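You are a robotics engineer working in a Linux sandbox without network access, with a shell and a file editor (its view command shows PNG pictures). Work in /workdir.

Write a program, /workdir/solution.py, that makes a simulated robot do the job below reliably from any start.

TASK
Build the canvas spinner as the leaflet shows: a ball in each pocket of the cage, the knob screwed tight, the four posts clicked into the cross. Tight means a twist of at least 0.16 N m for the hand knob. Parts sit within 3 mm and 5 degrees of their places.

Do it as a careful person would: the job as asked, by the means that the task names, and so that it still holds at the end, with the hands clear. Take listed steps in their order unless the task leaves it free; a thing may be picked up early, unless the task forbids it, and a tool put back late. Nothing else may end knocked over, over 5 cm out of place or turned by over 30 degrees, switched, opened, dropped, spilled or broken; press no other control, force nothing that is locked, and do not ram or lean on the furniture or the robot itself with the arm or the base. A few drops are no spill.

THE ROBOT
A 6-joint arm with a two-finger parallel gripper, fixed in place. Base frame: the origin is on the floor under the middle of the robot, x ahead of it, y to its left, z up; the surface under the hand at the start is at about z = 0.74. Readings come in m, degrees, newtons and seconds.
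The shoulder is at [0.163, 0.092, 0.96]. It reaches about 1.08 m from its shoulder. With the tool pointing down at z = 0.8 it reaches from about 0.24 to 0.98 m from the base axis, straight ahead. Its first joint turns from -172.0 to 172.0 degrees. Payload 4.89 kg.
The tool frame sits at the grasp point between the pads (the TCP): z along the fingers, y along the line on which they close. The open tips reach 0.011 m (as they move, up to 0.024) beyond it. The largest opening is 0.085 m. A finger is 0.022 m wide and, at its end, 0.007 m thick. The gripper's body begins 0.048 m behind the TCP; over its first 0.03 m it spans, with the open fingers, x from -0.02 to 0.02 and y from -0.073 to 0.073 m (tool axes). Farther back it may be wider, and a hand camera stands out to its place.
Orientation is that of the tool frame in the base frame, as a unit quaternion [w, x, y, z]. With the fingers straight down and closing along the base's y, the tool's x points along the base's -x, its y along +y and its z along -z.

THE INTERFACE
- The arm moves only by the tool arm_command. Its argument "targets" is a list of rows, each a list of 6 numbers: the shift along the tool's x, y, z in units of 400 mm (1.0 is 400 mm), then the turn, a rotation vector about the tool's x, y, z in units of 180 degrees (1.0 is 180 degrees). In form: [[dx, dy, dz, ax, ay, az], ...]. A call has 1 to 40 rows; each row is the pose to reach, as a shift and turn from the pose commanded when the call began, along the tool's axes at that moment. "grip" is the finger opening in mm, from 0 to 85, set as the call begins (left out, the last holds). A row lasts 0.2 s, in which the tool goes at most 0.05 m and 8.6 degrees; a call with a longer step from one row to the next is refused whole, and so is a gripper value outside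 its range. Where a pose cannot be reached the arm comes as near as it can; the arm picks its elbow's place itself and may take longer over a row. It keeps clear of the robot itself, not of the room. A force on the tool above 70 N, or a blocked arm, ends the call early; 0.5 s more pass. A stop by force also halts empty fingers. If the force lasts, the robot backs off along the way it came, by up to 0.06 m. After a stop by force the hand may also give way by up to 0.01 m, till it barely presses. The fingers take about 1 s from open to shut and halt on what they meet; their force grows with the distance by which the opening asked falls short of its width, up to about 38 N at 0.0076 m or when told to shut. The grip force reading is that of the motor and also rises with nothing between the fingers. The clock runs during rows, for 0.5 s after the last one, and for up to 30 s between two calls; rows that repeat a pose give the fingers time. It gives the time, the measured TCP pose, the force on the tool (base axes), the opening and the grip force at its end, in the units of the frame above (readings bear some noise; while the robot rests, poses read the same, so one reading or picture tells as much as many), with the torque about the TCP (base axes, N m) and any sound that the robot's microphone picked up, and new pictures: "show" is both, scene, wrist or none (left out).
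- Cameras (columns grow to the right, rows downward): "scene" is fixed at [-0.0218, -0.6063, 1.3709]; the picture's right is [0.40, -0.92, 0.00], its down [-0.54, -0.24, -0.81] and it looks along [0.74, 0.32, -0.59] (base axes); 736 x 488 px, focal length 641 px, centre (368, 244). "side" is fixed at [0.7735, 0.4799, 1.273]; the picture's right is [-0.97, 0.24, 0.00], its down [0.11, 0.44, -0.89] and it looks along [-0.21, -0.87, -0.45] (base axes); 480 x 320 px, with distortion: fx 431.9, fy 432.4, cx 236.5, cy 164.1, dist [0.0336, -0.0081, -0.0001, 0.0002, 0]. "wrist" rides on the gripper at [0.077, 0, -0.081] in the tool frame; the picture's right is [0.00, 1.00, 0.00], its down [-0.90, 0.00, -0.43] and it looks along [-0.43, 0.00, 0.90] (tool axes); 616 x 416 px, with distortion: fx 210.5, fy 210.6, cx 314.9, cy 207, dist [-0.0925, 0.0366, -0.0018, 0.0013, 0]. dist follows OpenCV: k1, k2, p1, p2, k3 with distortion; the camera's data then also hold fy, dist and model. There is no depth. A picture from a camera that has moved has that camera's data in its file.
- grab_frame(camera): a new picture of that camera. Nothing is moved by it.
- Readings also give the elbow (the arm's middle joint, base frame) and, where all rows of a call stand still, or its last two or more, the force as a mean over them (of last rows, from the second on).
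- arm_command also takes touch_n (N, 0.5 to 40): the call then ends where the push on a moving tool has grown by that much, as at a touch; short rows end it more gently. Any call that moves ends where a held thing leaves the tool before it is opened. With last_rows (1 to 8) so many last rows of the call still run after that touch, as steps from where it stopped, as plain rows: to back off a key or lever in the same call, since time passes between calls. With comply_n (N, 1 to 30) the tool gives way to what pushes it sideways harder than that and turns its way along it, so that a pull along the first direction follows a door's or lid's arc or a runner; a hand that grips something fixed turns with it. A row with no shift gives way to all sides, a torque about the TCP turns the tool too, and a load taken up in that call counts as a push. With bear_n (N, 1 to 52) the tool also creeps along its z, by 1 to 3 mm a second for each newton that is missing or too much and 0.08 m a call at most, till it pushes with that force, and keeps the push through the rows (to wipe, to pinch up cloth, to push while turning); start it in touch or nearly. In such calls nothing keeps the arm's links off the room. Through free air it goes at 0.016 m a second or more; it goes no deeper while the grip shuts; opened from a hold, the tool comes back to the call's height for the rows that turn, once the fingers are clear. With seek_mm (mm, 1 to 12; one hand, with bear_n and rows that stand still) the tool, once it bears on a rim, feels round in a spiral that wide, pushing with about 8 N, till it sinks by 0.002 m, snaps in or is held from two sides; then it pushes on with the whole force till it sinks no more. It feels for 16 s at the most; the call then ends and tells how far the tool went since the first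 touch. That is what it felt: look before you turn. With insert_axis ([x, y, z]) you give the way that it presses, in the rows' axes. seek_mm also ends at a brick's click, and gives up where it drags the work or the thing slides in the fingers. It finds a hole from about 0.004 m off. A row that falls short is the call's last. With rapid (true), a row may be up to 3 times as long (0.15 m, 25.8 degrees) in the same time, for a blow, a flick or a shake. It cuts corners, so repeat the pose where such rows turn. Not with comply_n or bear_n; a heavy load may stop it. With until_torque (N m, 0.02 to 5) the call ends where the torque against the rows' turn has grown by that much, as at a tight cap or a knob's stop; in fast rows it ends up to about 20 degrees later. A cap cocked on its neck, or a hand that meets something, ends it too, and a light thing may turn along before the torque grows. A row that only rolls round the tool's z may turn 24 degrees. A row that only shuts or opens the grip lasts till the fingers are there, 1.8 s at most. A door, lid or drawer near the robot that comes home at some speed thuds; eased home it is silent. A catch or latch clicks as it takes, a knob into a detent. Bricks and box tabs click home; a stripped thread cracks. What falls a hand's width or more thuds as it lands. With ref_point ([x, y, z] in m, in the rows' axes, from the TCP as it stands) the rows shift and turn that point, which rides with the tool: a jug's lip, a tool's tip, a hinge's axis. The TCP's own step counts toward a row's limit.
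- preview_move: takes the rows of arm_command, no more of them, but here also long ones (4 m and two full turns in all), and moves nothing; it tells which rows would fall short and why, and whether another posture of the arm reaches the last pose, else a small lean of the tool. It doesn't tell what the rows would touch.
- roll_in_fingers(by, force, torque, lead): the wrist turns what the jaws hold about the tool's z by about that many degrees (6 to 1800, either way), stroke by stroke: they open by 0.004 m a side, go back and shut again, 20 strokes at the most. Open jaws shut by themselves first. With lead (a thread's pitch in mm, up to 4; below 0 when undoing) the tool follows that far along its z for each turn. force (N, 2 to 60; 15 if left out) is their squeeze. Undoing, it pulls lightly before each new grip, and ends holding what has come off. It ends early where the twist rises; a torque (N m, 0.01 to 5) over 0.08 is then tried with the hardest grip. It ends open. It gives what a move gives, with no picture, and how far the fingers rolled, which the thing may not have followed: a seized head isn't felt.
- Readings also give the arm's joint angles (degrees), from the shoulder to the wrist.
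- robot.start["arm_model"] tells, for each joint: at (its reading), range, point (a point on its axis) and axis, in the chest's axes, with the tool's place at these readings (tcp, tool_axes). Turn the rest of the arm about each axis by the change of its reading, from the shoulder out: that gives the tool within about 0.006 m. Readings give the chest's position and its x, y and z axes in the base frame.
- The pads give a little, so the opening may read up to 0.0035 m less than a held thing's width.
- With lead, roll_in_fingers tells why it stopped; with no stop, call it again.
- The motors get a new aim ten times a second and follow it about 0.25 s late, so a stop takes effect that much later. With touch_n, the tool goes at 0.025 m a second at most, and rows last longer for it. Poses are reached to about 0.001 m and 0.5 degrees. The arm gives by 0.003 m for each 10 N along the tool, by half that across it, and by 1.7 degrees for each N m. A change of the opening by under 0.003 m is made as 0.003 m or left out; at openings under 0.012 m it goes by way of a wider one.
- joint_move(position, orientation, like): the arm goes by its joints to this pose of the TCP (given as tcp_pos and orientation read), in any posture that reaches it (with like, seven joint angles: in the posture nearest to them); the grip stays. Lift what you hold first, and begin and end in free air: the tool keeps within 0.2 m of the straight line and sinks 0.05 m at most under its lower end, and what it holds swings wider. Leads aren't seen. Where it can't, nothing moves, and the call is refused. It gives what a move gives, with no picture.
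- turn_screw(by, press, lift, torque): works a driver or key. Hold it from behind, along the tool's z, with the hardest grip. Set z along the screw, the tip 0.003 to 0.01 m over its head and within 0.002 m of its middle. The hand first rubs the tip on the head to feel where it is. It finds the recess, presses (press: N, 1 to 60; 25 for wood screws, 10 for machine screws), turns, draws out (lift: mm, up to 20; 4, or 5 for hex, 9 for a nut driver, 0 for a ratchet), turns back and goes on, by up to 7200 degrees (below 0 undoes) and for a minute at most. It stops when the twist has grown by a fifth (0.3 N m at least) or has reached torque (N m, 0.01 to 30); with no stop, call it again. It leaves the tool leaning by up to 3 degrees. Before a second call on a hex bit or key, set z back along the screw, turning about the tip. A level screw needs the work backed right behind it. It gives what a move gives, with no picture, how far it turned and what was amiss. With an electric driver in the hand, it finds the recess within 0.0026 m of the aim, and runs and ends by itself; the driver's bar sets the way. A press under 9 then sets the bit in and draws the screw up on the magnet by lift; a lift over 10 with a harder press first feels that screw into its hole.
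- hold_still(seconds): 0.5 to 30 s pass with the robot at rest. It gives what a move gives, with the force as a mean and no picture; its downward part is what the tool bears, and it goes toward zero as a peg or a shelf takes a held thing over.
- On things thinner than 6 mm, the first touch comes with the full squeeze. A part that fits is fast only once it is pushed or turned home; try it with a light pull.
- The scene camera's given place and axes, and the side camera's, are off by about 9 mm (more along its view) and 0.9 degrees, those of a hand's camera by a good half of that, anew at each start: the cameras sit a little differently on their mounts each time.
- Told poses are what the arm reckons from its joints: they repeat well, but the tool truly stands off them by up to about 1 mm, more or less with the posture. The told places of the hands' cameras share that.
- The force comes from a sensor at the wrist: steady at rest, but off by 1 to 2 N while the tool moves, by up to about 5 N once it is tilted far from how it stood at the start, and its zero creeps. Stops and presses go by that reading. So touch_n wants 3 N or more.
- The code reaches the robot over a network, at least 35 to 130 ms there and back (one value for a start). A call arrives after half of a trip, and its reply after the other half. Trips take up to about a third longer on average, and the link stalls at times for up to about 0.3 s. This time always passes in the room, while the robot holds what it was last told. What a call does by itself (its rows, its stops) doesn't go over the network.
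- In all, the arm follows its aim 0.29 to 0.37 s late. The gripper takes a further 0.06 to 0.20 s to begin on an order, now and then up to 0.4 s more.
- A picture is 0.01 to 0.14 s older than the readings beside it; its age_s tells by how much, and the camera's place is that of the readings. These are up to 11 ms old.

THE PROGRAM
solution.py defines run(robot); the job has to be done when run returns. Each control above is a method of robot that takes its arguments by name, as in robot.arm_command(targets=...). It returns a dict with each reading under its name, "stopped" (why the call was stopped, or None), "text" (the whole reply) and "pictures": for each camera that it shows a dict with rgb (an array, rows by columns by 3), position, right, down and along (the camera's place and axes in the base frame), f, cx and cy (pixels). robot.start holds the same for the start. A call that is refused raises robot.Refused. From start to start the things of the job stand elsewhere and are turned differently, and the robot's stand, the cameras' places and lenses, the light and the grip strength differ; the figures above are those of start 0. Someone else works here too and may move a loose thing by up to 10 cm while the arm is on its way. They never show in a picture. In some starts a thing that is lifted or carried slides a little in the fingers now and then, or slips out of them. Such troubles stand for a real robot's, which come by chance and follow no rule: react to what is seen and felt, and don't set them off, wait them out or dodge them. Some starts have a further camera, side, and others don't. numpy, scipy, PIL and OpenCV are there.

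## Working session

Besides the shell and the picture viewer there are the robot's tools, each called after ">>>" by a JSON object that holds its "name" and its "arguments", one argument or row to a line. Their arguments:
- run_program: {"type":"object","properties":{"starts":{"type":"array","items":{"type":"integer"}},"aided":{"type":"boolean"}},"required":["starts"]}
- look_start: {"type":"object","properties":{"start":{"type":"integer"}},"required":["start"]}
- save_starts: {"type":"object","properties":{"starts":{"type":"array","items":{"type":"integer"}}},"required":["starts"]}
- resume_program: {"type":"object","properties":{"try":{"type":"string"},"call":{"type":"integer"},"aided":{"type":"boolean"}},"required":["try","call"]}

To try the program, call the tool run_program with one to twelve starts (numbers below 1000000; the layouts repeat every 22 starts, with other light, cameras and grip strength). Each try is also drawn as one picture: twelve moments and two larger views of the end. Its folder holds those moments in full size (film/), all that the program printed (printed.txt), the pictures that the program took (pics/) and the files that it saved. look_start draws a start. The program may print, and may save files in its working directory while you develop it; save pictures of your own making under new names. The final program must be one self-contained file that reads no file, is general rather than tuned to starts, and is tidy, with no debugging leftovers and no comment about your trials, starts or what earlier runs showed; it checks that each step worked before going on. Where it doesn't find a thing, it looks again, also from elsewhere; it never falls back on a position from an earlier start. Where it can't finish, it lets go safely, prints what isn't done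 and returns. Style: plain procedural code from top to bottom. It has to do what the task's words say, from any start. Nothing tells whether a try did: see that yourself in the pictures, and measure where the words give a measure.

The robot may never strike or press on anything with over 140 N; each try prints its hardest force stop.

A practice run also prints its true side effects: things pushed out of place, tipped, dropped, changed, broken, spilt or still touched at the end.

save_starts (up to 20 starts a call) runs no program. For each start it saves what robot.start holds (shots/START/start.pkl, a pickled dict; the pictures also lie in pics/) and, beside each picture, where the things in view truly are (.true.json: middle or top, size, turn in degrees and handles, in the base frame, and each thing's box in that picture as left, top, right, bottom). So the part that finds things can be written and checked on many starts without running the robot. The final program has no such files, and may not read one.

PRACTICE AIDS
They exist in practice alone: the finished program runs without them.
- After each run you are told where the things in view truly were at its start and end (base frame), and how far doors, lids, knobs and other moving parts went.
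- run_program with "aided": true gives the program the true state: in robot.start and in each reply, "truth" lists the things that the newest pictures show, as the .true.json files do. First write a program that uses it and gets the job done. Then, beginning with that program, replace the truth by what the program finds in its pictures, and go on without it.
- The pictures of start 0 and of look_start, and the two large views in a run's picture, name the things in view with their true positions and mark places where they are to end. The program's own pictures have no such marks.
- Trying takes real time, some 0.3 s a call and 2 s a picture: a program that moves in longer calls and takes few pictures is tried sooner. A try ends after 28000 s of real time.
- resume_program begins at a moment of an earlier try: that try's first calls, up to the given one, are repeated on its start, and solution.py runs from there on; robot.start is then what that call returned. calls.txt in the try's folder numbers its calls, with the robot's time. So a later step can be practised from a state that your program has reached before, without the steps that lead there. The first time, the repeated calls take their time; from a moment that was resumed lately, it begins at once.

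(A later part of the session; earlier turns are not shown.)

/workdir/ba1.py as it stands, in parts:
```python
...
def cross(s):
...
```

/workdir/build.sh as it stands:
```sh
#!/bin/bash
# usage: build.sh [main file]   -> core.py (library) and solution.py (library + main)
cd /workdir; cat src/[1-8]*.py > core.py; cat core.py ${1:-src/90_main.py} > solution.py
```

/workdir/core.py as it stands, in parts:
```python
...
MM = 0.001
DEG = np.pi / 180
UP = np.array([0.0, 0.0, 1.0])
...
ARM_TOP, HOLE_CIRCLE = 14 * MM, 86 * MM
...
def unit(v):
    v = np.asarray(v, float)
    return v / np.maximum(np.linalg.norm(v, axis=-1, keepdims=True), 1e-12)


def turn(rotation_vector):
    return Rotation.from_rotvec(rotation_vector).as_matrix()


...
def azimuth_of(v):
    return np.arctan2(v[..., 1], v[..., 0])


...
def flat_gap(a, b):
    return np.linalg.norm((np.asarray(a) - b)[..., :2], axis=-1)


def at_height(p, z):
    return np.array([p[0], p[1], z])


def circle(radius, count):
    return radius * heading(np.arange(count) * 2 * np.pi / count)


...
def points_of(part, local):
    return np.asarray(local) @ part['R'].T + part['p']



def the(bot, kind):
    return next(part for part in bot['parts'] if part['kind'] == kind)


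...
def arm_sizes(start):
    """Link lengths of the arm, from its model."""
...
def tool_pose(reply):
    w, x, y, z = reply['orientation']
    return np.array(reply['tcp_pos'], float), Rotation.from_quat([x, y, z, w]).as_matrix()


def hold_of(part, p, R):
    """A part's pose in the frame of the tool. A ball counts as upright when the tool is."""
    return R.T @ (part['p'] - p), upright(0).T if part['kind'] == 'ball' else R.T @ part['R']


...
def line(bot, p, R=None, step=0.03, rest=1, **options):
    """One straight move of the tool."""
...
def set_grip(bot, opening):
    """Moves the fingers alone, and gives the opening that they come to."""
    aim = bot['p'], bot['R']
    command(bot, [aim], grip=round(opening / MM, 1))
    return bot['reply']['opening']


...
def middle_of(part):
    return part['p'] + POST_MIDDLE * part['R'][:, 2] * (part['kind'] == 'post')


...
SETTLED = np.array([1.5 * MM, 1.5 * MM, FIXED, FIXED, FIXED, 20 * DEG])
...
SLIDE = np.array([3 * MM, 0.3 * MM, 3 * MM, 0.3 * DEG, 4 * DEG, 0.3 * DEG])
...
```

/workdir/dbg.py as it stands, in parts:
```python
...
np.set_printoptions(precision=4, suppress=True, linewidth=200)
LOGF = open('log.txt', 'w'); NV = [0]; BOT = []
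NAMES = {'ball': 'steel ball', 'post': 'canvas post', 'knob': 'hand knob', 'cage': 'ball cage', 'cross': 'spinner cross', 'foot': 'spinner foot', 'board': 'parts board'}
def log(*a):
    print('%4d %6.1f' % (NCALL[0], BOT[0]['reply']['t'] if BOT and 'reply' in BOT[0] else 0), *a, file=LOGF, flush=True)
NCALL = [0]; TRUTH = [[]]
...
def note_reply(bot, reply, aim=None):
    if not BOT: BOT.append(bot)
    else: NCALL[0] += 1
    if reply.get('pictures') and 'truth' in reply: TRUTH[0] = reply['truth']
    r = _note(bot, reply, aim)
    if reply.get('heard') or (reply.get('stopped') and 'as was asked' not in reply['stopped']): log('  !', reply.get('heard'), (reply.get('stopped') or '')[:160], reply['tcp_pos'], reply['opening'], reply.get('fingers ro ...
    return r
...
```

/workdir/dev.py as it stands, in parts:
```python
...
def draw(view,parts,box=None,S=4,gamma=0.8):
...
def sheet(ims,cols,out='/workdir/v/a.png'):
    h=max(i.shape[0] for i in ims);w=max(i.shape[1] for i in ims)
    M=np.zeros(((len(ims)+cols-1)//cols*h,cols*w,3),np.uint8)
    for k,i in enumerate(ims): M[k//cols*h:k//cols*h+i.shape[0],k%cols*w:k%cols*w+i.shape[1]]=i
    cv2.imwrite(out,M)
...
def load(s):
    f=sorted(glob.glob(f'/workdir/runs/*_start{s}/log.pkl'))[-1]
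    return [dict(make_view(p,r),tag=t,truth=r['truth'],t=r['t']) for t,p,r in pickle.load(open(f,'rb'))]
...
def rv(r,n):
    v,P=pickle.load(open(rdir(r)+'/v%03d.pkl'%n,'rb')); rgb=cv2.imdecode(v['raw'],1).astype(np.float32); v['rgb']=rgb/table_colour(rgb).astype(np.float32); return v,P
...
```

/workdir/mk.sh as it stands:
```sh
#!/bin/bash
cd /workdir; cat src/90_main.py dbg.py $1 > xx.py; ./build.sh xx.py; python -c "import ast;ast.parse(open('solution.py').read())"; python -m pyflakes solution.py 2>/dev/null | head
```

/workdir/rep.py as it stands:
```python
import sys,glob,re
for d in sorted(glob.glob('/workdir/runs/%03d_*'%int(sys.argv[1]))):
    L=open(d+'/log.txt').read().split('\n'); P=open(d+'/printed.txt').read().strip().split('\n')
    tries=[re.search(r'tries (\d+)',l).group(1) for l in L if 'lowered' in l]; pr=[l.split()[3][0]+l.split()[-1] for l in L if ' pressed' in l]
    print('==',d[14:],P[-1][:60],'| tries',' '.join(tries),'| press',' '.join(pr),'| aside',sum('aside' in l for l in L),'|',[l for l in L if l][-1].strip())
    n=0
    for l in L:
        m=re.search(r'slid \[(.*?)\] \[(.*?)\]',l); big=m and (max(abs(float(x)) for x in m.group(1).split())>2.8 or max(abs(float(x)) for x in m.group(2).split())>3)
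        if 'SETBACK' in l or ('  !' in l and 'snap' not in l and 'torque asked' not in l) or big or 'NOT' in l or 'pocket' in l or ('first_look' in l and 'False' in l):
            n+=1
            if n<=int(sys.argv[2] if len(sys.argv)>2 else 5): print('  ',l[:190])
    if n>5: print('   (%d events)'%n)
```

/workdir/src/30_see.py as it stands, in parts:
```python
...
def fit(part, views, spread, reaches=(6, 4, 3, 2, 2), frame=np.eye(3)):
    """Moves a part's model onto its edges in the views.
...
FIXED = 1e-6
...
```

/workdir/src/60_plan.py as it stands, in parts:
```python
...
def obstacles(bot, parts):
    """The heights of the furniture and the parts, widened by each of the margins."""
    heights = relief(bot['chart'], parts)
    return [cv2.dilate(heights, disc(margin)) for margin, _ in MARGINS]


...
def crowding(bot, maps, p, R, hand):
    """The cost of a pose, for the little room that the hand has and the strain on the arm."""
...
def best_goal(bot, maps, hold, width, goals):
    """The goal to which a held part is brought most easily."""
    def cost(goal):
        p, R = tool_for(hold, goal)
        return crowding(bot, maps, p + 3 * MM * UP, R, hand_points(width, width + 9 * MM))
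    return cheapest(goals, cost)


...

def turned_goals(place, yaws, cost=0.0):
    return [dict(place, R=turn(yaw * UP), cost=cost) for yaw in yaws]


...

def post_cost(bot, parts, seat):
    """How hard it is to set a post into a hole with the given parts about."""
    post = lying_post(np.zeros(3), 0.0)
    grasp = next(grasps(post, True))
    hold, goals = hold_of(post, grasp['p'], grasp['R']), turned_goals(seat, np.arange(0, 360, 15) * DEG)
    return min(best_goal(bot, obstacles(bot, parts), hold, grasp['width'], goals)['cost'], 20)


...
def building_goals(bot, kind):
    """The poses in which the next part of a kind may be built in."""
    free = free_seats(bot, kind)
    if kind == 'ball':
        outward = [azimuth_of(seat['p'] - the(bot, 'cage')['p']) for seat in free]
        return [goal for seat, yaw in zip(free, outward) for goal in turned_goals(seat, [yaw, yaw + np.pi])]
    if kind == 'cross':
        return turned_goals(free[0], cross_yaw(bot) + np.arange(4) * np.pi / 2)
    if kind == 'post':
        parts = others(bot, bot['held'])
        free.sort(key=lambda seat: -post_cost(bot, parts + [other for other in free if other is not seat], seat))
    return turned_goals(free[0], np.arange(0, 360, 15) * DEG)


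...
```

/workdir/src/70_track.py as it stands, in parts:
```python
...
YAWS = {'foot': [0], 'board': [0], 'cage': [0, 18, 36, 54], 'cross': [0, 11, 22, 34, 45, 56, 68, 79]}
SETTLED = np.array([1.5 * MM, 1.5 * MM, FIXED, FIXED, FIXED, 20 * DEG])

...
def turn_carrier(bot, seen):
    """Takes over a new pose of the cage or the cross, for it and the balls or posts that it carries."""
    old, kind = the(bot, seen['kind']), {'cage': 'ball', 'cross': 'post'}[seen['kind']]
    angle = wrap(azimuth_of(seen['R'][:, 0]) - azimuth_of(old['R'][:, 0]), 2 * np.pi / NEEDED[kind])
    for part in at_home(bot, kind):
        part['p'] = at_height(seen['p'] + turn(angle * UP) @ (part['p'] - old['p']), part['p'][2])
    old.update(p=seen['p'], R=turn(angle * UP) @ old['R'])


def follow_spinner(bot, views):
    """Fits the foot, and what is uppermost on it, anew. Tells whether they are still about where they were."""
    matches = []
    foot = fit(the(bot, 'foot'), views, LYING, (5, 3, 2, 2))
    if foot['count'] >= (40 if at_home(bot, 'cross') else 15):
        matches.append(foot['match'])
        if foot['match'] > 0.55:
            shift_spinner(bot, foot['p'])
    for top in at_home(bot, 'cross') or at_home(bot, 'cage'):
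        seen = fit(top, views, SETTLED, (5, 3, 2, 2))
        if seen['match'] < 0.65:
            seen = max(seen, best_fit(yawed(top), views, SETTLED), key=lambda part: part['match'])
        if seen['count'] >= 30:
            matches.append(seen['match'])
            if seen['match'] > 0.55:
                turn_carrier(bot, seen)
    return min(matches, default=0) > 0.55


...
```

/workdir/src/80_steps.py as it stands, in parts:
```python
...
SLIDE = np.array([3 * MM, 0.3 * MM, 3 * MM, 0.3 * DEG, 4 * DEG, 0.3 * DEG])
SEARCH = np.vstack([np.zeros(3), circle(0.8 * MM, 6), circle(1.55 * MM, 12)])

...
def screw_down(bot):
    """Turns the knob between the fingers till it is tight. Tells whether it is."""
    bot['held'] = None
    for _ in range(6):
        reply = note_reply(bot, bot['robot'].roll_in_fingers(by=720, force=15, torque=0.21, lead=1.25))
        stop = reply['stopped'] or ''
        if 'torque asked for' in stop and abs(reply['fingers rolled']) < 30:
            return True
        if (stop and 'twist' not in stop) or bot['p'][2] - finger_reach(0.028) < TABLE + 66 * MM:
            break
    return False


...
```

```bash
cd /workdir; python rep.py 13
```

```text
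== 013_start1 The spinner is built. | tries 1 1 1 1 1 1 1 1 1 1 1 1 | press T10 T8 T5 T7 | aside 3 | 684 1894.6 END cpu 169 views 194
    107  243.2 SETBACK in pose_for there is no room for the ball as it is held view 34 [0.3894, 0.7564, 0.788] 0.0188
    130  299.3   pocket False ball m0.39/160 e[41.5 14.   0.5] t1
    130  299.3   pocket False ball m0.41/160 e[-39.9  15.7   0.5] t0
    235  727.0 SETBACK in line_up the spinner is not where it was seen view 65 [-0.005, 0.8319, 0.8732] 0.0177
    278  847.8 SETBACK in line_up the spinner is not where it was seen view 78 [-0.0092, 0.8238, 0.8732] 0.0177
   (13 events)
== 013_start2 The spinner is built. | tries 2 1 1 1 1 1 1 1 1 1 1 1 | press T6 T7 T7 T8 | aside 1 | 373 1016.7 END cpu 56 views 94
     41   92.3  held v19 cage m0.87/70 e[ 0.1 -0.  -0.2] t0 slid [ 0.3  0.2 -0.3] [-0.  -0.3 -4.3]
    147  333.2  held v44 cross m0.83/70 e[0.4 0.3 0.4] t0 slid [ 0.2 -0.1  3.2] [ 0.  -0.4 -3.3]
    227  679.4 SETBACK in line_up the spinner is not where it was seen view 60 [0.4887, 0.3967, 0.8726] 0.0179
    288  826.4 SETBACK in line_up the spinner is not where it was seen view 76 [0.4894, 0.3976, 0.8733] 0.0179
== 013_start3 The spinner is built. | tries 1 1 1 1 1 1 1 1 1 1 1 1 | press T8 T8 T4 T4 | aside 4 | 335  928.0 END cpu 40 views 76
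    100  226.1   pocket False ball m0.29/40 e[14.  41.5  0.5] t7
== 013_start4 The spinner is built. | tries 1 1 1 1 1 1 1 1 1 1 1 1 | press T5 T8 T6 T4 | aside 3 | 323  891.4 END cpu 37 views 74
== 013_start6 The spinner is built. | tries 1 1 1 1 1 1 3 1 6 1 1 1 | press T7 T4 T6 T7 | aside 3 | 337  936.6 END cpu 35 views 74
== 013_start7 The spinner is built. | tries 1 1 1 1 1 1 1 1 1 2 1 1 | press T7 T5 T8 T4 | aside 4 | 335  908.3 END cpu 40 views 76
```

```bash
cd /workdir; grep -B3 -A1 "no room" runs/013_start1/log.txt | cut -c1-170; grep -B2 "SETBACK in line_up" runs/013_start[12]/log.txt | grep spinner\ v | cut -c14-180 | head -5; grep -B5 -E "tries [2-9]" runs/013_start6/log.txt | cut -c1-170;  grep -B3 -E "tries [2-9]" runs/013_start[27]/log.txt | cut -c14-180; grep first_look runs/013*/log.txt | cut -c10-
cat > t1.py <<'E'
from dev import *
ims=[]
for r,n in(('013_start1',65),('013_start2',60)):
    v,P=rv(r,n); ims.append(draw(v,[p for p in P if p['kind'] in('cross','foot')]+[p for p in v['in the way'] if not p['home']],box=(120,0,500,416),S=2))
sheet(ims,2)
E
python t1.py
```

```text
 100  226.4 PLAN ball [0.3886 0.7558 0.7495] cost 0.2  w19 tilt 0
 102  230.7  near v33 ball m0.99/40 e[-0.4 -1.7  0.5] t0
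 107  243.2  picked v34 ball m0.70/40 e[-0.4 -2.   0.5] t0 op 0.0188 36.1 
 107  243.2 SETBACK in pose_for there is no room for the ball as it is held view 34 [0.3894, 0.7564, 0.788] 0.0188
 116  264.0  spinner v38 True foot m0.97/484 e[-0.3 -0.3 -0. ] t0 cage m0.91/393 e[ 0.1 -0.2  0.5] t0
t1/log.txt- 235  727.0  spinner v65 False foot m0.00/0 e[-0.2 -0.3  0. ] t0 cross m0.75/16 e[ 0.5  0.  -0. ] t0
t1/log.txt- 278  847.8  spinner v78 False foot m0.00/0 e[-0.3 -0.4 -0. ] t0 cross m0.73/15 e[ 0.6 -0.3 -0. ] t0
t1/log.txt- 309  933.3  spinner v89 False foot m0.00/0 e[-0.3 -0.5  0. ] t0 cross m0.94/16 e[ 1.2 -0.7 -0. ] t0
t1/log.txt- 374 1086.5  spinner v105 False foot m0.85/20 e[ 0.1 -1.5  0. ] t0 cross m0.86/29 e[ 1.4 -1.  -0. ] t0
t1/log.txt- 407 1180.7  spinner v116 False foot m0.81/21 e[ 0.3 -1.5 -0. ] t0 cross m0.83/29 e[ 1.4 -1.1 -0. ] t0
 134  311.4 PLAN cross [0.0559 0.5484 0.74  ] cost 0.4  w32 tilt 0
 136  316.4  near v41 cross m0.88/100 e[ 0.6 -0.3 -0. ] t0
 141  328.4  picked v42 cross m0.93/72 e[ 0.9 -0.2 -0. ] t0 op 0.0316 46.9 
 143  332.9  held v43 cross m0.83/69 e[0.4 0.  0.5] t0 slid [-0.2 -0.2 -0.4] [ 0.1 -0.5 -0.1]
 143  332.9  spinner v43 True foot m0.98/45 e[ 1.2 -0.5  0. ] t0 cage m0.75/8 e[ 0.8 -0.3  0.5] t0
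 150  351.4  lowered tries 3 off [0.4 0.7 0.3]
--
 221  713.2  picked v56 post m0.58/69 e[-0.1 -0.4  0. ] t90 op 0.0176 46.8 
 223  718.9  held v57 post m0.86/29 e[ 2.4  0.5 -0.3] t0 slid [-1.2  0.  -1.1] [0.  0.7 0. ]
 223  718.9  spinner v57 True foot m0.68/25 e[ 2.5 -0.7  0. ] t0 cross m0.87/54 e[ 1.9  1.1 -0. ] t0
 226  724.6  held v58 post m0.76/29 e[2.5 0.2 0.3] t1 slid [0.  0.1 0. ] [ 0.  -0.1  0. ]
 226  724.6  spinner v58 True foot m0.81/26 e[ 2.6 -0.6  0. ] t0 cross m0.77/56 e[ 1.7  1.5 -0. ] t0
 239  745.8  lowered tries 6 off [-0.4 -0.7  0.9]
t2/log.txt-  41   92.3  spinner v19 True foot m0.92/73 e[ 0.2 -0.7  0. ] t0
t2/log.txt-  43   94.5  held v20 cage m0.87/70 e[ 0.4 -0.3  0.6] t0 slid [-0.1  0.1 -0.2] [-0.   0.2 -0.1]
t2/log.txt-  43   94.5  spinner v20 True foot m0.93/72 e[-0.1 -0.5  0. ] t0
t2/log.txt:  48  110.9  lowered tries 2 off [ 0.8 -0.   0.5]

t7/log.txt- 258  767.8  spinner v64 True foot m0.79/19 e[-0.3  1.1  0. ] t0 cross m0.80/70 e[-1.3  2.1 -0. ] t0
t7/log.txt- 261  773.3  held v65 post m0.73/45 e[ 0.   1.6 -0.2] t0 slid [-0.2 -0.  -0.3] [-0.  -0.6 -0. ]
t7/log.txt- 261  773.3  spinner v65 True foot m0.91/23 e[-0.4  1.5  0. ] t0 cross m0.84/70 e[-1.3  2.3 -0. ] t0
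t7/log.txt: 266  783.3  lowered tries 2 off [ 0.7 -0.   0.3]
start1/log.txt:  32   64.6 first_look [0.0186 0.6589 0.    ] True [-1.5  1.3 -2.5  4.3 -6.8  3.1]
start2/log.txt:  32   64.7 first_look [0.444 0.35  0.   ] True [ 0.7  8.6 -1.   0.4 -4.5  6.1]
start3/log.txt:  32   65.2 first_look [0.514 0.43  0.   ] True [ 2.9  0.1 -3.4  4.  -3.5 -0.9]
start4/log.txt:  32   64.4 first_look [-0.002   0.6573  0.    ] True [ 2.2 -0.3 -5.9  0.9 -6.7 -5.4]
start6/log.txt:  32   67.2 first_look [0.0903 0.6595 0.    ] True [ 0.  -7.5 -4.7 -0.4 -8.1 -6.1]
start7/log.txt:  32   64.6 first_look [0.482 0.448 0.   ] True [ 3.2 -0.3 -0.2  9.8  3.8  9.3]
```

View /workdir/v/a.png

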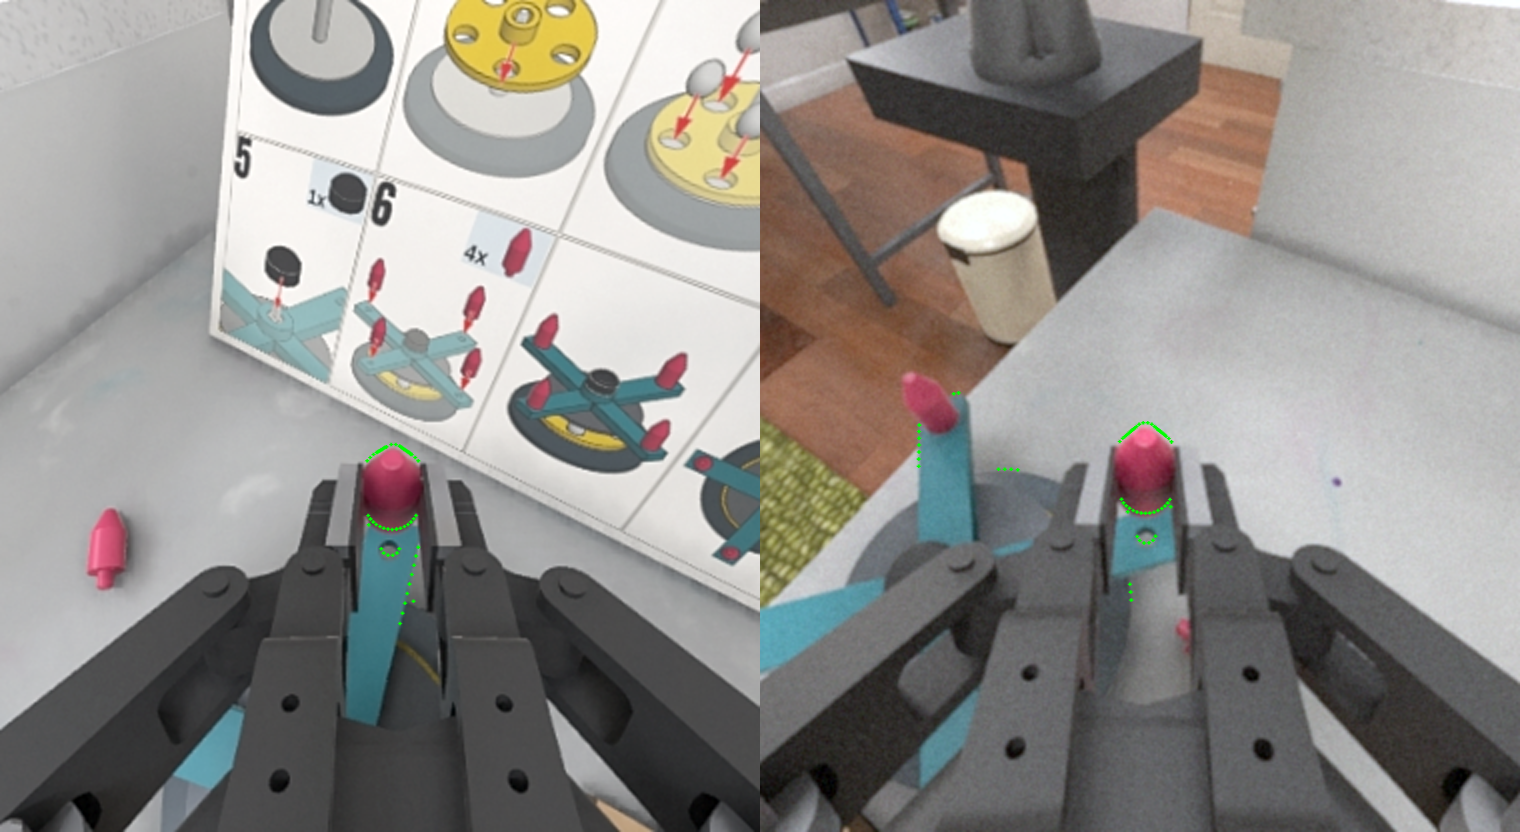

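```bash
cd /workdir; cat > t1.py <<'E'
from dev import *
import sys
R=[]
for d in sorted(glob.glob('runs/013_*')):
    r=d[5:]; N=len(glob.glob(d+'/v[0-9]*.pkl'))
    fin=[np.array(t['centre']) for t in rv(r,N)[0]['truth'] if t['name']=='canvas post']
    for n in range(50,N):
        v,P=pickle.load(open(d+'/v%03d.pkl'%n,'rb'))
        H=[p for p in v['in the way'] if not p['home']]
        if not H or H[0]['kind']!='post' or H[0]['R'][2,2]<.99: continue
        v,P=rv(r,n); post=fit(H[0],[v],SLIDE,(10,6,4,3,2,2),v['tool'][1]); cross=[p for p in P if p['kind']=='cross'][0]
        tp=min([np.array(t['centre']) for t in v['truth'] if t['name']=='canvas post'],key=lambda c:np.linalg.norm(c-middle_of(post)))
        th=min(fin,key=lambda c:flat_gap(c,tp))
        if flat_gap(th,tp)>.01 or tp[2]<.8: continue
        u=unit(-v['tool'][1][:,2]*[1,1,0]); B=np.array([u,np.cross(UP,u)]); o=[]
        for c in cross,fit(cross,[v],SETTLED,(5,3,2,2)),fit(cross,[v],np.array([1.5*MM,1.5*MM,FIXED,FIXED,FIXED,2*DEG]),(4,3,2,2)),fit(cross,[v],np.array([1.5*MM,1.5*MM,1*MM,FIXED,FIXED,2*DEG]),(4,3,2,2)):
            h=min(points_of(c,circle(HOLE_CIRCLE,4)),key=lambda h:flat_gap(h,th))
            o+=list(B@((h-points_of(post,[0,0,.0225]))-(th-tp))*1000)
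        R.append([tp[2]>.845,c['count']]+o+list(B@(points_of(post,[0,0,.0225])-tp)*1000)+[B[0]@post['R'][:,2]/DEG])
R=np.array(R); np.set_printoptions(precision=2)
for k in 1,0:
    S=R[R[:,0]==k]; print('high' if k else 'low',len(S)); print(S[:,1:].mean(0)); print(S[:,1:].std(0)); print(np.abs(S[:,1:]).max(0), S[:,1].min())
E
python t1.py
```

```text
high 36
[51.28 -1.9  -0.27 -0.42 -0.32 -0.38 -0.33 -0.55 -0.35  1.53 -0.15 -0.32]
[27.74  0.91  0.81  1.05  0.94  1.02  0.91  0.93  0.9   0.53  0.34  0.46]
[110.     3.57   2.28   3.14   3.11   2.69   2.9    2.13   2.83   2.9    0.68   1.36] 17.0
low 24
[63.38 -0.13  0.07  0.14  0.09  0.13  0.09 -0.14  0.07  1.55 -0.12 -0.47]
[22.79  1.    0.64  1.01  0.73  1.02  0.74  0.86  0.69  0.54  0.36  0.31]
[101.     2.51   1.35   3.41   1.64   3.37   1.65   2.17   1.48   2.62   0.84   1.37] 34.0
```

```bash
cd /workdir; python - <<'E'
s=open('t1.py').read()
s=s.replace("import sys\n","""import sys,core
_o=core.outline
def o2(part,view):
    a,b,c=_o(part,view)
    if 'focus' in part:
        k=flat_gap(a,part['focus'][0])<part['focus'][1]; return a[k],b[k],c[k]
    return a,b,c
core.outline=o2
""")
a=s.index("        for c in cross,"); b=s.index("            h=min(")
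s=s[:a]+"""        c0=fit(cross,[v],np.array([1.5*MM,1.5*MM,1*MM,FIXED,FIXED,2*DEG]),(4,3,2,2)); XY=np.array([1*MM,1*MM,FIXED,FIXED,FIXED,FIXED])
        c1=fit(dict(c0,focus=(th,.05)),[v],XY,(2,2)); c2=fit(dict(c0,focus=(th,.02)),[v],XY,(2,2))
        for c in c0,c1,c2:
"""+s[b:]
s=s.replace("R=np.array(R);","R=np.array(R); np.save('v/R.npy',R);")
s+="\nprint(R[R[:,0]==1][:,1:8])\n"
open('t1.py','w').write(s)
E
python t1.py
```

```text
high 36
[ 8.92 -0.55 -0.35 -0.45 -0.38 -0.45 -0.38  1.53 -0.15 -0.32]
[2.33 0.93 0.9  0.9  0.91 0.9  0.9  0.53 0.34 0.46]
[14.    2.13  2.83  2.04  2.82  2.04  2.76  2.9   0.68  1.36] 6.0
low 24
[ 0.   -0.14  0.07 -0.14  0.07 -0.14  0.07  1.55 -0.12 -0.47]
[0.   0.86 0.69 0.86 0.69 0.86 0.69 0.54 0.36 0.31]
[0.   2.17 1.48 2.17 1.48 2.17 1.48 2.62 0.84 1.37] 0.0
[[14.   -2.13 -2.3  -2.   -2.3  -2.01 -2.34]
 [13.   -0.11 -2.83  0.15 -2.82  0.24 -2.76]
 [14.   -0.87 -2.72 -0.4  -2.7  -0.42 -2.67]
 [ 7.    2.02  0.95  2.04  1.05  2.04  1.05]
 [ 8.   -1.38 -0.61 -1.26 -0.65 -1.26 -0.65]
 [ 7.   -1.09 -0.14 -1.   -0.26 -1.   -0.26]
 [ 6.   -1.24 -0.2  -1.04 -0.36 -1.04 -0.36]
 [ 9.   -1.7  -0.89 -1.39 -1.11 -1.39 -1.11]
 [ 8.   -1.78 -0.14 -1.43 -0.38 -1.43 -0.38]
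 [ 6.   -1.61 -0.78 -1.59 -0.84 -1.59 -0.84]
 [ 7.   -1.11 -0.65 -1.03 -0.85 -1.03 -0.85]
 [11.   -1.66 -0.72 -1.52 -0.85 -1.52 -0.85]
 [11.   -1.52  0.15 -1.53  0.02 -1.53  0.02]
 [ 8.    0.12  0.48  0.1   0.54  0.1   0.54]
 [10.    0.17 -0.1   0.26 -0.1   0.26 -0.1 ]
 [ 7.   -1.25 -1.51 -1.1  -1.44 -1.1  -1.44]
 [12.   -0.03  1.34  0.05  1.35  0.05  1.35]
 [ 8.   -0.26 -0.55 -0.17 -0.57 -0.17 -0.57]
 [ 9.    0.05  0.5   0.02  0.43  0.02  0.43]
 [ 8.   -0.64 -0.06 -0.46 -0.09 -0.46 -0.09]
 [ 8.   -1.38  0.08 -1.29  0.29 -1.29  0.29]
 [ 7.    0.09 -0.21  0.07 -0.29  0.07 -0.29]
 [13.    0.31  0.2   0.46  0.21  0.46  0.21]
 [ 9.    0.29 -0.09  0.35  0.04  0.35  0.04]
 [ 7.    0.36 -0.71  0.44 -0.76  0.44 -0.76]
 [11.   -1.74 -0.68 -1.79 -0.55 -1.79 -0.55]
 [11.   -0.15 -1.27 -0.07 -1.25 -0.07 -1.25]
 [ 8.    0.34  0.27  0.4   0.3   0.4   0.3 ]
 [ 6.    0.19  0.18  0.23  0.02  0.23  0.02]
 [ 7.    0.3   0.3   0.39  0.22  0.39  0.22]
 [11.   -0.83  0.93 -0.81  0.94 -0.85  0.95]
 [ 7.    0.74 -0.31  0.79 -0.13  0.79 -0.13]
 [ 7.   -1.76 -0.19 -1.56 -0.37 -1.56 -0.37]
 [ 6.    0.62  0.36  0.65  0.28  0.58  0.29]
 [11.   -0.41 -0.67 -0.41 -0.7  -0.41 -0.7 ]
 [ 9.   -0.65 -0.15 -0.64 -0.01 -0.64 -0.01]]
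```

```bash
cd /workdir; python - <<'E'
s=open('src/70_track.py').read()
s=s.replace("SETTLED = np.array([1.5 * MM, 1.5 * MM, FIXED, FIXED, FIXED, 20 * DEG])","SETTLED = np.array([1.5 * MM, 1.5 * MM, 0.7 * MM, FIXED, FIXED, 3 * DEG])")
s=s.replace("old.update(p=seen['p'], R=turn(angle * UP) @ old['R'])","old.update(p=at_height(seen['p'], old['p'][2]), R=turn(angle * UP) @ old['R'])")
s=s.replace("""        if seen['match'] < 0.65:
""","""        if seen['match'] < 0.65 and seen['count'] >= 30:
""")
s=s.replace("""        if seen['count'] >= 30:
            matches""","""        if seen['count'] >= (10 if top['kind'] == 'cross' else 30):
            matches""")
open('src/70_track.py','w').write(s)
s=open('src/60_plan.py').read()
s=s.replace("crowding(bot, maps, p + 3 * MM * UP, R,","crowding(bot, maps, p + 4 * MM * UP, R,")
s=s.replace("""        free.sort(key=lambda seat: -post_cost(bot, parts + [other for other in free if other is not seat], seat))
    return""","""        seat = max(free, key=lambda seat: post_cost(bot, parts + [other for other in free if other is not seat], seat))
        return post_goals(bot, seat)
    return""")
s=s.replace('''def post_cost(''','''def post_goals(bot, seat):
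    """A post's poses in a hole. The camera sees more of the cross where the wrist is on the outer side."""
    outward = azimuth_of(seat['p'] - the(bot, 'foot')['p'])
    return [dict(seat, R=turn((outward + aside) * UP), cost=0.3 * aside ** 2) for aside in np.arange(-180, 180, 15) * DEG]


def post_cost(''')
s=s.replace("""    hold, goals = hold_of(post, grasp['p'], grasp['R']), turned_goals(seat, np.arange(0, 360, 15) * DEG)
    return min(best_goal(bot, obstacles(bot, parts), hold, grasp['width'], goals)['cost'], 20)
""","""    hold = hold_of(post, grasp['p'], grasp['R'])
    return min(best_goal(bot, obstacles(bot, parts), hold, grasp['width'], post_goals(bot, seat))['cost'], 20)
""")
s=s.replace("""def turned_goals(place, yaws, cost=0.0):
    return [dict(place, R=turn(yaw * UP), cost=cost) for yaw in yaws]""","""def turned_goals(place, yaws):
    return [dict(place, R=turn(yaw * UP), cost=0.0) for yaw in yaws]""")
open('src/60_plan.py','w').write(s)
s=open('src/80_steps.py').read()
s=s.replace("circle(1.55 * MM, 12)])","circle(1.55 * MM, 12), circle(2.4 * MM, 12)])")
open('src/80_steps.py','w').write(s)
s=open('dbg.py').read()
s=s.replace("print('%4d %6.1f' % (NCALL[0], BOT[0]['reply']['t'] if BOT and 'reply' in BOT[0] else 0)","print('%4d %6.1f %4d' % (NCALL[0], BOT[0]['reply']['t'] if BOT and 'reply' in BOT[0] else 0, time.time() - T0)").replace("NV = [0];","T0 = time.time(); NV = [0];")
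open('dbg.py','w').write(s)
s=open('rep.py').read()
s=s.replace("l.split()[3][0]","l.split()[4][0]")
open('rep.py','w').write(s)
E
grep -n -E "screwed|seats knob" runs/013_start4/log.txt; sed -n '170,186p' runs/013_start4/calls.txt | cut -c1-120
cat > x5.py <<'E'
import pickle
def run(robot):
    st=pickle.load(open('/workdir/shots/4/start.pkl','rb'))
    bot={'robot':robot,'arm':arm_sizes(st),'sounds':[],'held':None,'parts':[]}; note_reply(bot,robot.start)
    def rep(tag):
        r=line(bot,bot['p'],rest=2,show='wrist'); y={t['name']:t['yaw'] for t in r['truth']}
        print(tag,'Mz',r['moment'][2],'az %.1f'%(azimuth_of(tool_pose(r)[1][:,0])/DEG),y.get('hand knob'),y.get('spinner foot'),y.get('spinner cross'),r.get('heard') or '',[s for s in bot['sounds'] if s])
    rep('open'); set_grip(bot,0); rep('shut')
    for k in range(14):
        line(bot,bot['p'],turn(-UP*1.5*DEG)@bot['R']); rep(k)
E
./build.sh x5.py
```

```text
72: 179  584.4  screwed True [0.2197, 0.6953, 0.8337]
74: 184  590.8  seats knob 1 e[-0.1 -0.2  7.3] t0
170 394.0 s arm_command
171 397.1 s arm_command
172 398.0 s arm_command
173 399.3 s arm_command
174 400.4 s arm_command
175 407.0 s arm_command
176 452.8 s roll_in_fingers
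177 507.9 s roll_in_fingers
178 571.5 s roll_in_fingers
179 584.4 s roll_in_fingers
180 585.6 s arm_command
181 587.1 s arm_command
182 588.4 s arm_command
183 589.8 s arm_command
184 590.8 s arm_command
185 596.2 s arm_command
186 597.2 s arm_command
```

>>> {"name": "resume_program", "arguments": {
  "try": "013_start4",
  "call": 179,
  "aided": true
}}

```text
start 4: the program crashed; ended at 586 s after 1 calls; force stops 0; side effects: none; picture: runs/014_start4/film.png
truly, at the start (base frame, m): spinner foot middle [0.22, 0.695, 0.778], turned 1.0 degrees; ball cage middle [0.035, 0.839, 0.748], turned 2.0 degrees; spinner cross middle [0.04, 0.622, 0.752], turned 45.0 degrees; steel ball middle [0.268, 0.572, 0.749], turned 42.0 degrees; steel ball middle [0.372, 0.523, 0.749], turned -33.0 degrees; steel ball middle [0.339, 0.761, 0.749], turned 157.0 degrees; steel ball middle [0.148, 0.813, 0.749], turned 113.0 degrees; steel ball middle [0.197, 0.843, 0.749], turned 163.0 degrees; hand knob middle [0.481, 0.661, 0.755], turned -33.0 degrees; canvas post middle [0.341, 0.594, 0.749], turned 18.0 degrees; canvas post middle [0.473, 0.528, 0.749], turned -104.0 degrees; canvas post middle [0.287, 0.826, 0.749], turned 4.0 degrees; canvas post middle [0.128, 0.871, 0.749], turned 60.0 degrees; parts board middle [0.428, 0.697, 0.746], turned 0.0 degrees
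truly, at the end (base frame, m): spinner foot middle [0.22, 0.695, 0.778], turned 1.0 degrees; ball cage middle [0.22, 0.696, 0.77], turned -18.0 degrees; spinner cross middle [0.22, 0.695, 0.793], turned 180.0 degrees; steel ball middle [0.232, 0.658, 0.771], turned 0.0 degrees; steel ball middle [0.188, 0.673, 0.771], turned -72.0 degrees; steel ball middle [0.261, 0.696, 0.771], turned 156.0 degrees; steel ball middle [0.188, 0.719, 0.771], turned 76.0 degrees; steel ball middle [0.233, 0.735, 0.771], turned 129.0 degrees; hand knob middle [0.22, 0.695, 0.813], turned -16.0 degrees; canvas post middle [0.341, 0.594, 0.749], turned 18.0 degrees; canvas post middle [0.473, 0.528, 0.749], turned -104.0 degrees; canvas post middle [0.287, 0.826, 0.749], turned 4.0 degrees; canvas post middle [0.128, 0.871, 0.749], turned 60.0 degrees; parts board middle [0.428, 0.697, 0.746], turned 0.0 degrees; spinner leaflet middle [0.23, 1.036, 0.873], turned 0.0 degrees; blue cloth middle [0.589, 0.817, 0.757], its own corners [[0.579, 0.842, 0.741], [0.687, 0.884, 0.763], [0.546, 0.837, 0.767], [0.48, 0.763, 0.742]], 31% lying open
truly, parts that move: bottom right small drawer cabinet drawer slides from 0 (shut) to 125 (open) mm: 0 at the start, 0 to 0 on the way, 0 at the end
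Traceback (most recent call last):
  File "solution.py", line 1640, in run
    rep('open'); set_grip(bot,0); rep('shut')
    ~~~^^^^^^^^
  File "solution.py", line 1638, in rep
    r=line(bot,bot['p'],rest=2,show='wrist'); y={t['name']:t['yaw'] for t in r['truth']}
                                                           ~^^^^^^^
KeyError: 'yaw'
```

```bash
cd /workdir; sed -i "s/t\['yaw'\]/t.get('yaw')/" x5.py; ./build.sh x5.py; wc -l src/*
```

```text
  118 src/10_head.py
  169 src/20_arm.py
  283 src/30_see.py
   69 src/40_find.py
  119 src/45_relief.py
  149 src/50_small.py
  231 src/60_plan.py
  207 src/70_track.py
  287 src/80_steps.py
   41 src/90_main.py
 1673 total
```

>>> {"name": "resume_program", "arguments": {
  "try": "013_start4",
  "call": 179,
  "aided": true
}}

```text
start 4: the program ran to its end; ended at 624 s after 31 calls; force stops 0; side effects: spin knob is still touched; picture: runs/015_start4/film.png
truly, at the start (base frame, m): spinner foot middle [0.22, 0.695, 0.778], turned 1.0 degrees; ball cage middle [0.035, 0.839, 0.748], turned 2.0 degrees; spinner cross middle [0.04, 0.622, 0.752], turned 45.0 degrees; steel ball middle [0.268, 0.572, 0.749], turned 42.0 degrees; steel ball middle [0.372, 0.523, 0.749], turned -33.0 degrees; steel ball middle [0.339, 0.761, 0.749], turned 157.0 degrees; steel ball middle [0.148, 0.813, 0.749], turned 113.0 degrees; steel ball middle [0.197, 0.843, 0.749], turned 163.0 degrees; hand knob middle [0.481, 0.661, 0.755], turned -33.0 degrees; canvas post middle [0.341, 0.594, 0.749], turned 18.0 degrees; canvas post middle [0.473, 0.528, 0.749], turned -104.0 degrees; canvas post middle [0.287, 0.826, 0.749], turned 4.0 degrees; canvas post middle [0.128, 0.871, 0.749], turned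 60.0 degrees; parts board middle [0.428, 0.697, 0.746], turned 0.0 degrees
truly, at the end (base frame, m): spinner foot middle [0.22, 0.695, 0.778], turned 0.0 degrees; ball cage middle [0.22, 0.696, 0.77], turned -19.0 degrees; spinner cross middle [0.22, 0.695, 0.793], turned 180.0 degrees; steel ball middle [0.232, 0.658, 0.771], turned 0.0 degrees; hand knob middle [0.22, 0.695, 0.813], turned -24.0 degrees; canvas post middle [0.341, 0.594, 0.749], turned 18.0 degrees; canvas post middle [0.473, 0.528, 0.749], turned -104.0 degrees; canvas post middle [0.287, 0.826, 0.749], turned 4.0 degrees; canvas post middle [0.128, 0.871, 0.749], turned 60.0 degrees; parts board middle [0.428, 0.697, 0.746], turned 0.0 degrees; spinner leaflet middle [0.23, 1.036, 0.873], turned 0.0 degrees; blue cloth middle [0.589, 0.817, 0.757], its own corners [[0.579, 0.842, 0.741], [0.687, 0.884, 0.763], [0.546, 0.837, 0.767], [0.48, 0.763, 0.742]], 31% lying open; yellow t-shirt middle [0.612, 0.617, 0.762], its own corners (two of the hem, then the upper outer ends) [[0.561, 0.594, 0.743], [0.616, 0.623, 0.742], [0.644, 0.555, 0.741], [0.568, 0.732, 0.741]], the middle of its top edge [0.657, 0.652, 0.742], 22% lying open
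open Mz -0.01 az -128.1 -16.0 1.0 180.0  []
shut Mz -0.02 az -128.1 -16.0 1.0 180.0  []
0 Mz 0.18 az -129.4 -17.0 1.0 180.0  []
1 Mz 0.19 az -130.6 -18.0 1.0 180.0  []
2 Mz 0.23 az -132.2 -19.0 1.0 180.0  []
3 Mz 0.23 az -133.8 -21.0 1.0 180.0  []
4 Mz 0.25 az -135.3 -22.0 1.0 180.0  []
5 Mz 0.27 az -136.7 -23.0 1.0 180.0  []
6 Mz 0.36 az -138.2 -24.0 1.0 180.0  []
7 Mz 0.5 az -139.4 -24.0 1.0 180.0  []
8 Mz 0.49 az -140.6 -24.0 1.0 180.0  []
9 Mz 0.49 az -142.3 -24.0 0.0 180.0  []
10 Mz 0.51 az -143.9 -24.0 0.0 180.0  []
11 Mz 0.49 az -145.1 -24.0 0.0 180.0  []
12 Mz 0.44 az -147.0 -24.0 0.0 180.0  []
13 Mz 0.45 az -148.3 -24.0 0.0 180.0  []
```

```bash
cd /workdir; sed -i 's/torque=0.21/torque=0.27/' src/80_steps.py
./mk.sh
```

```text
(no output)
```

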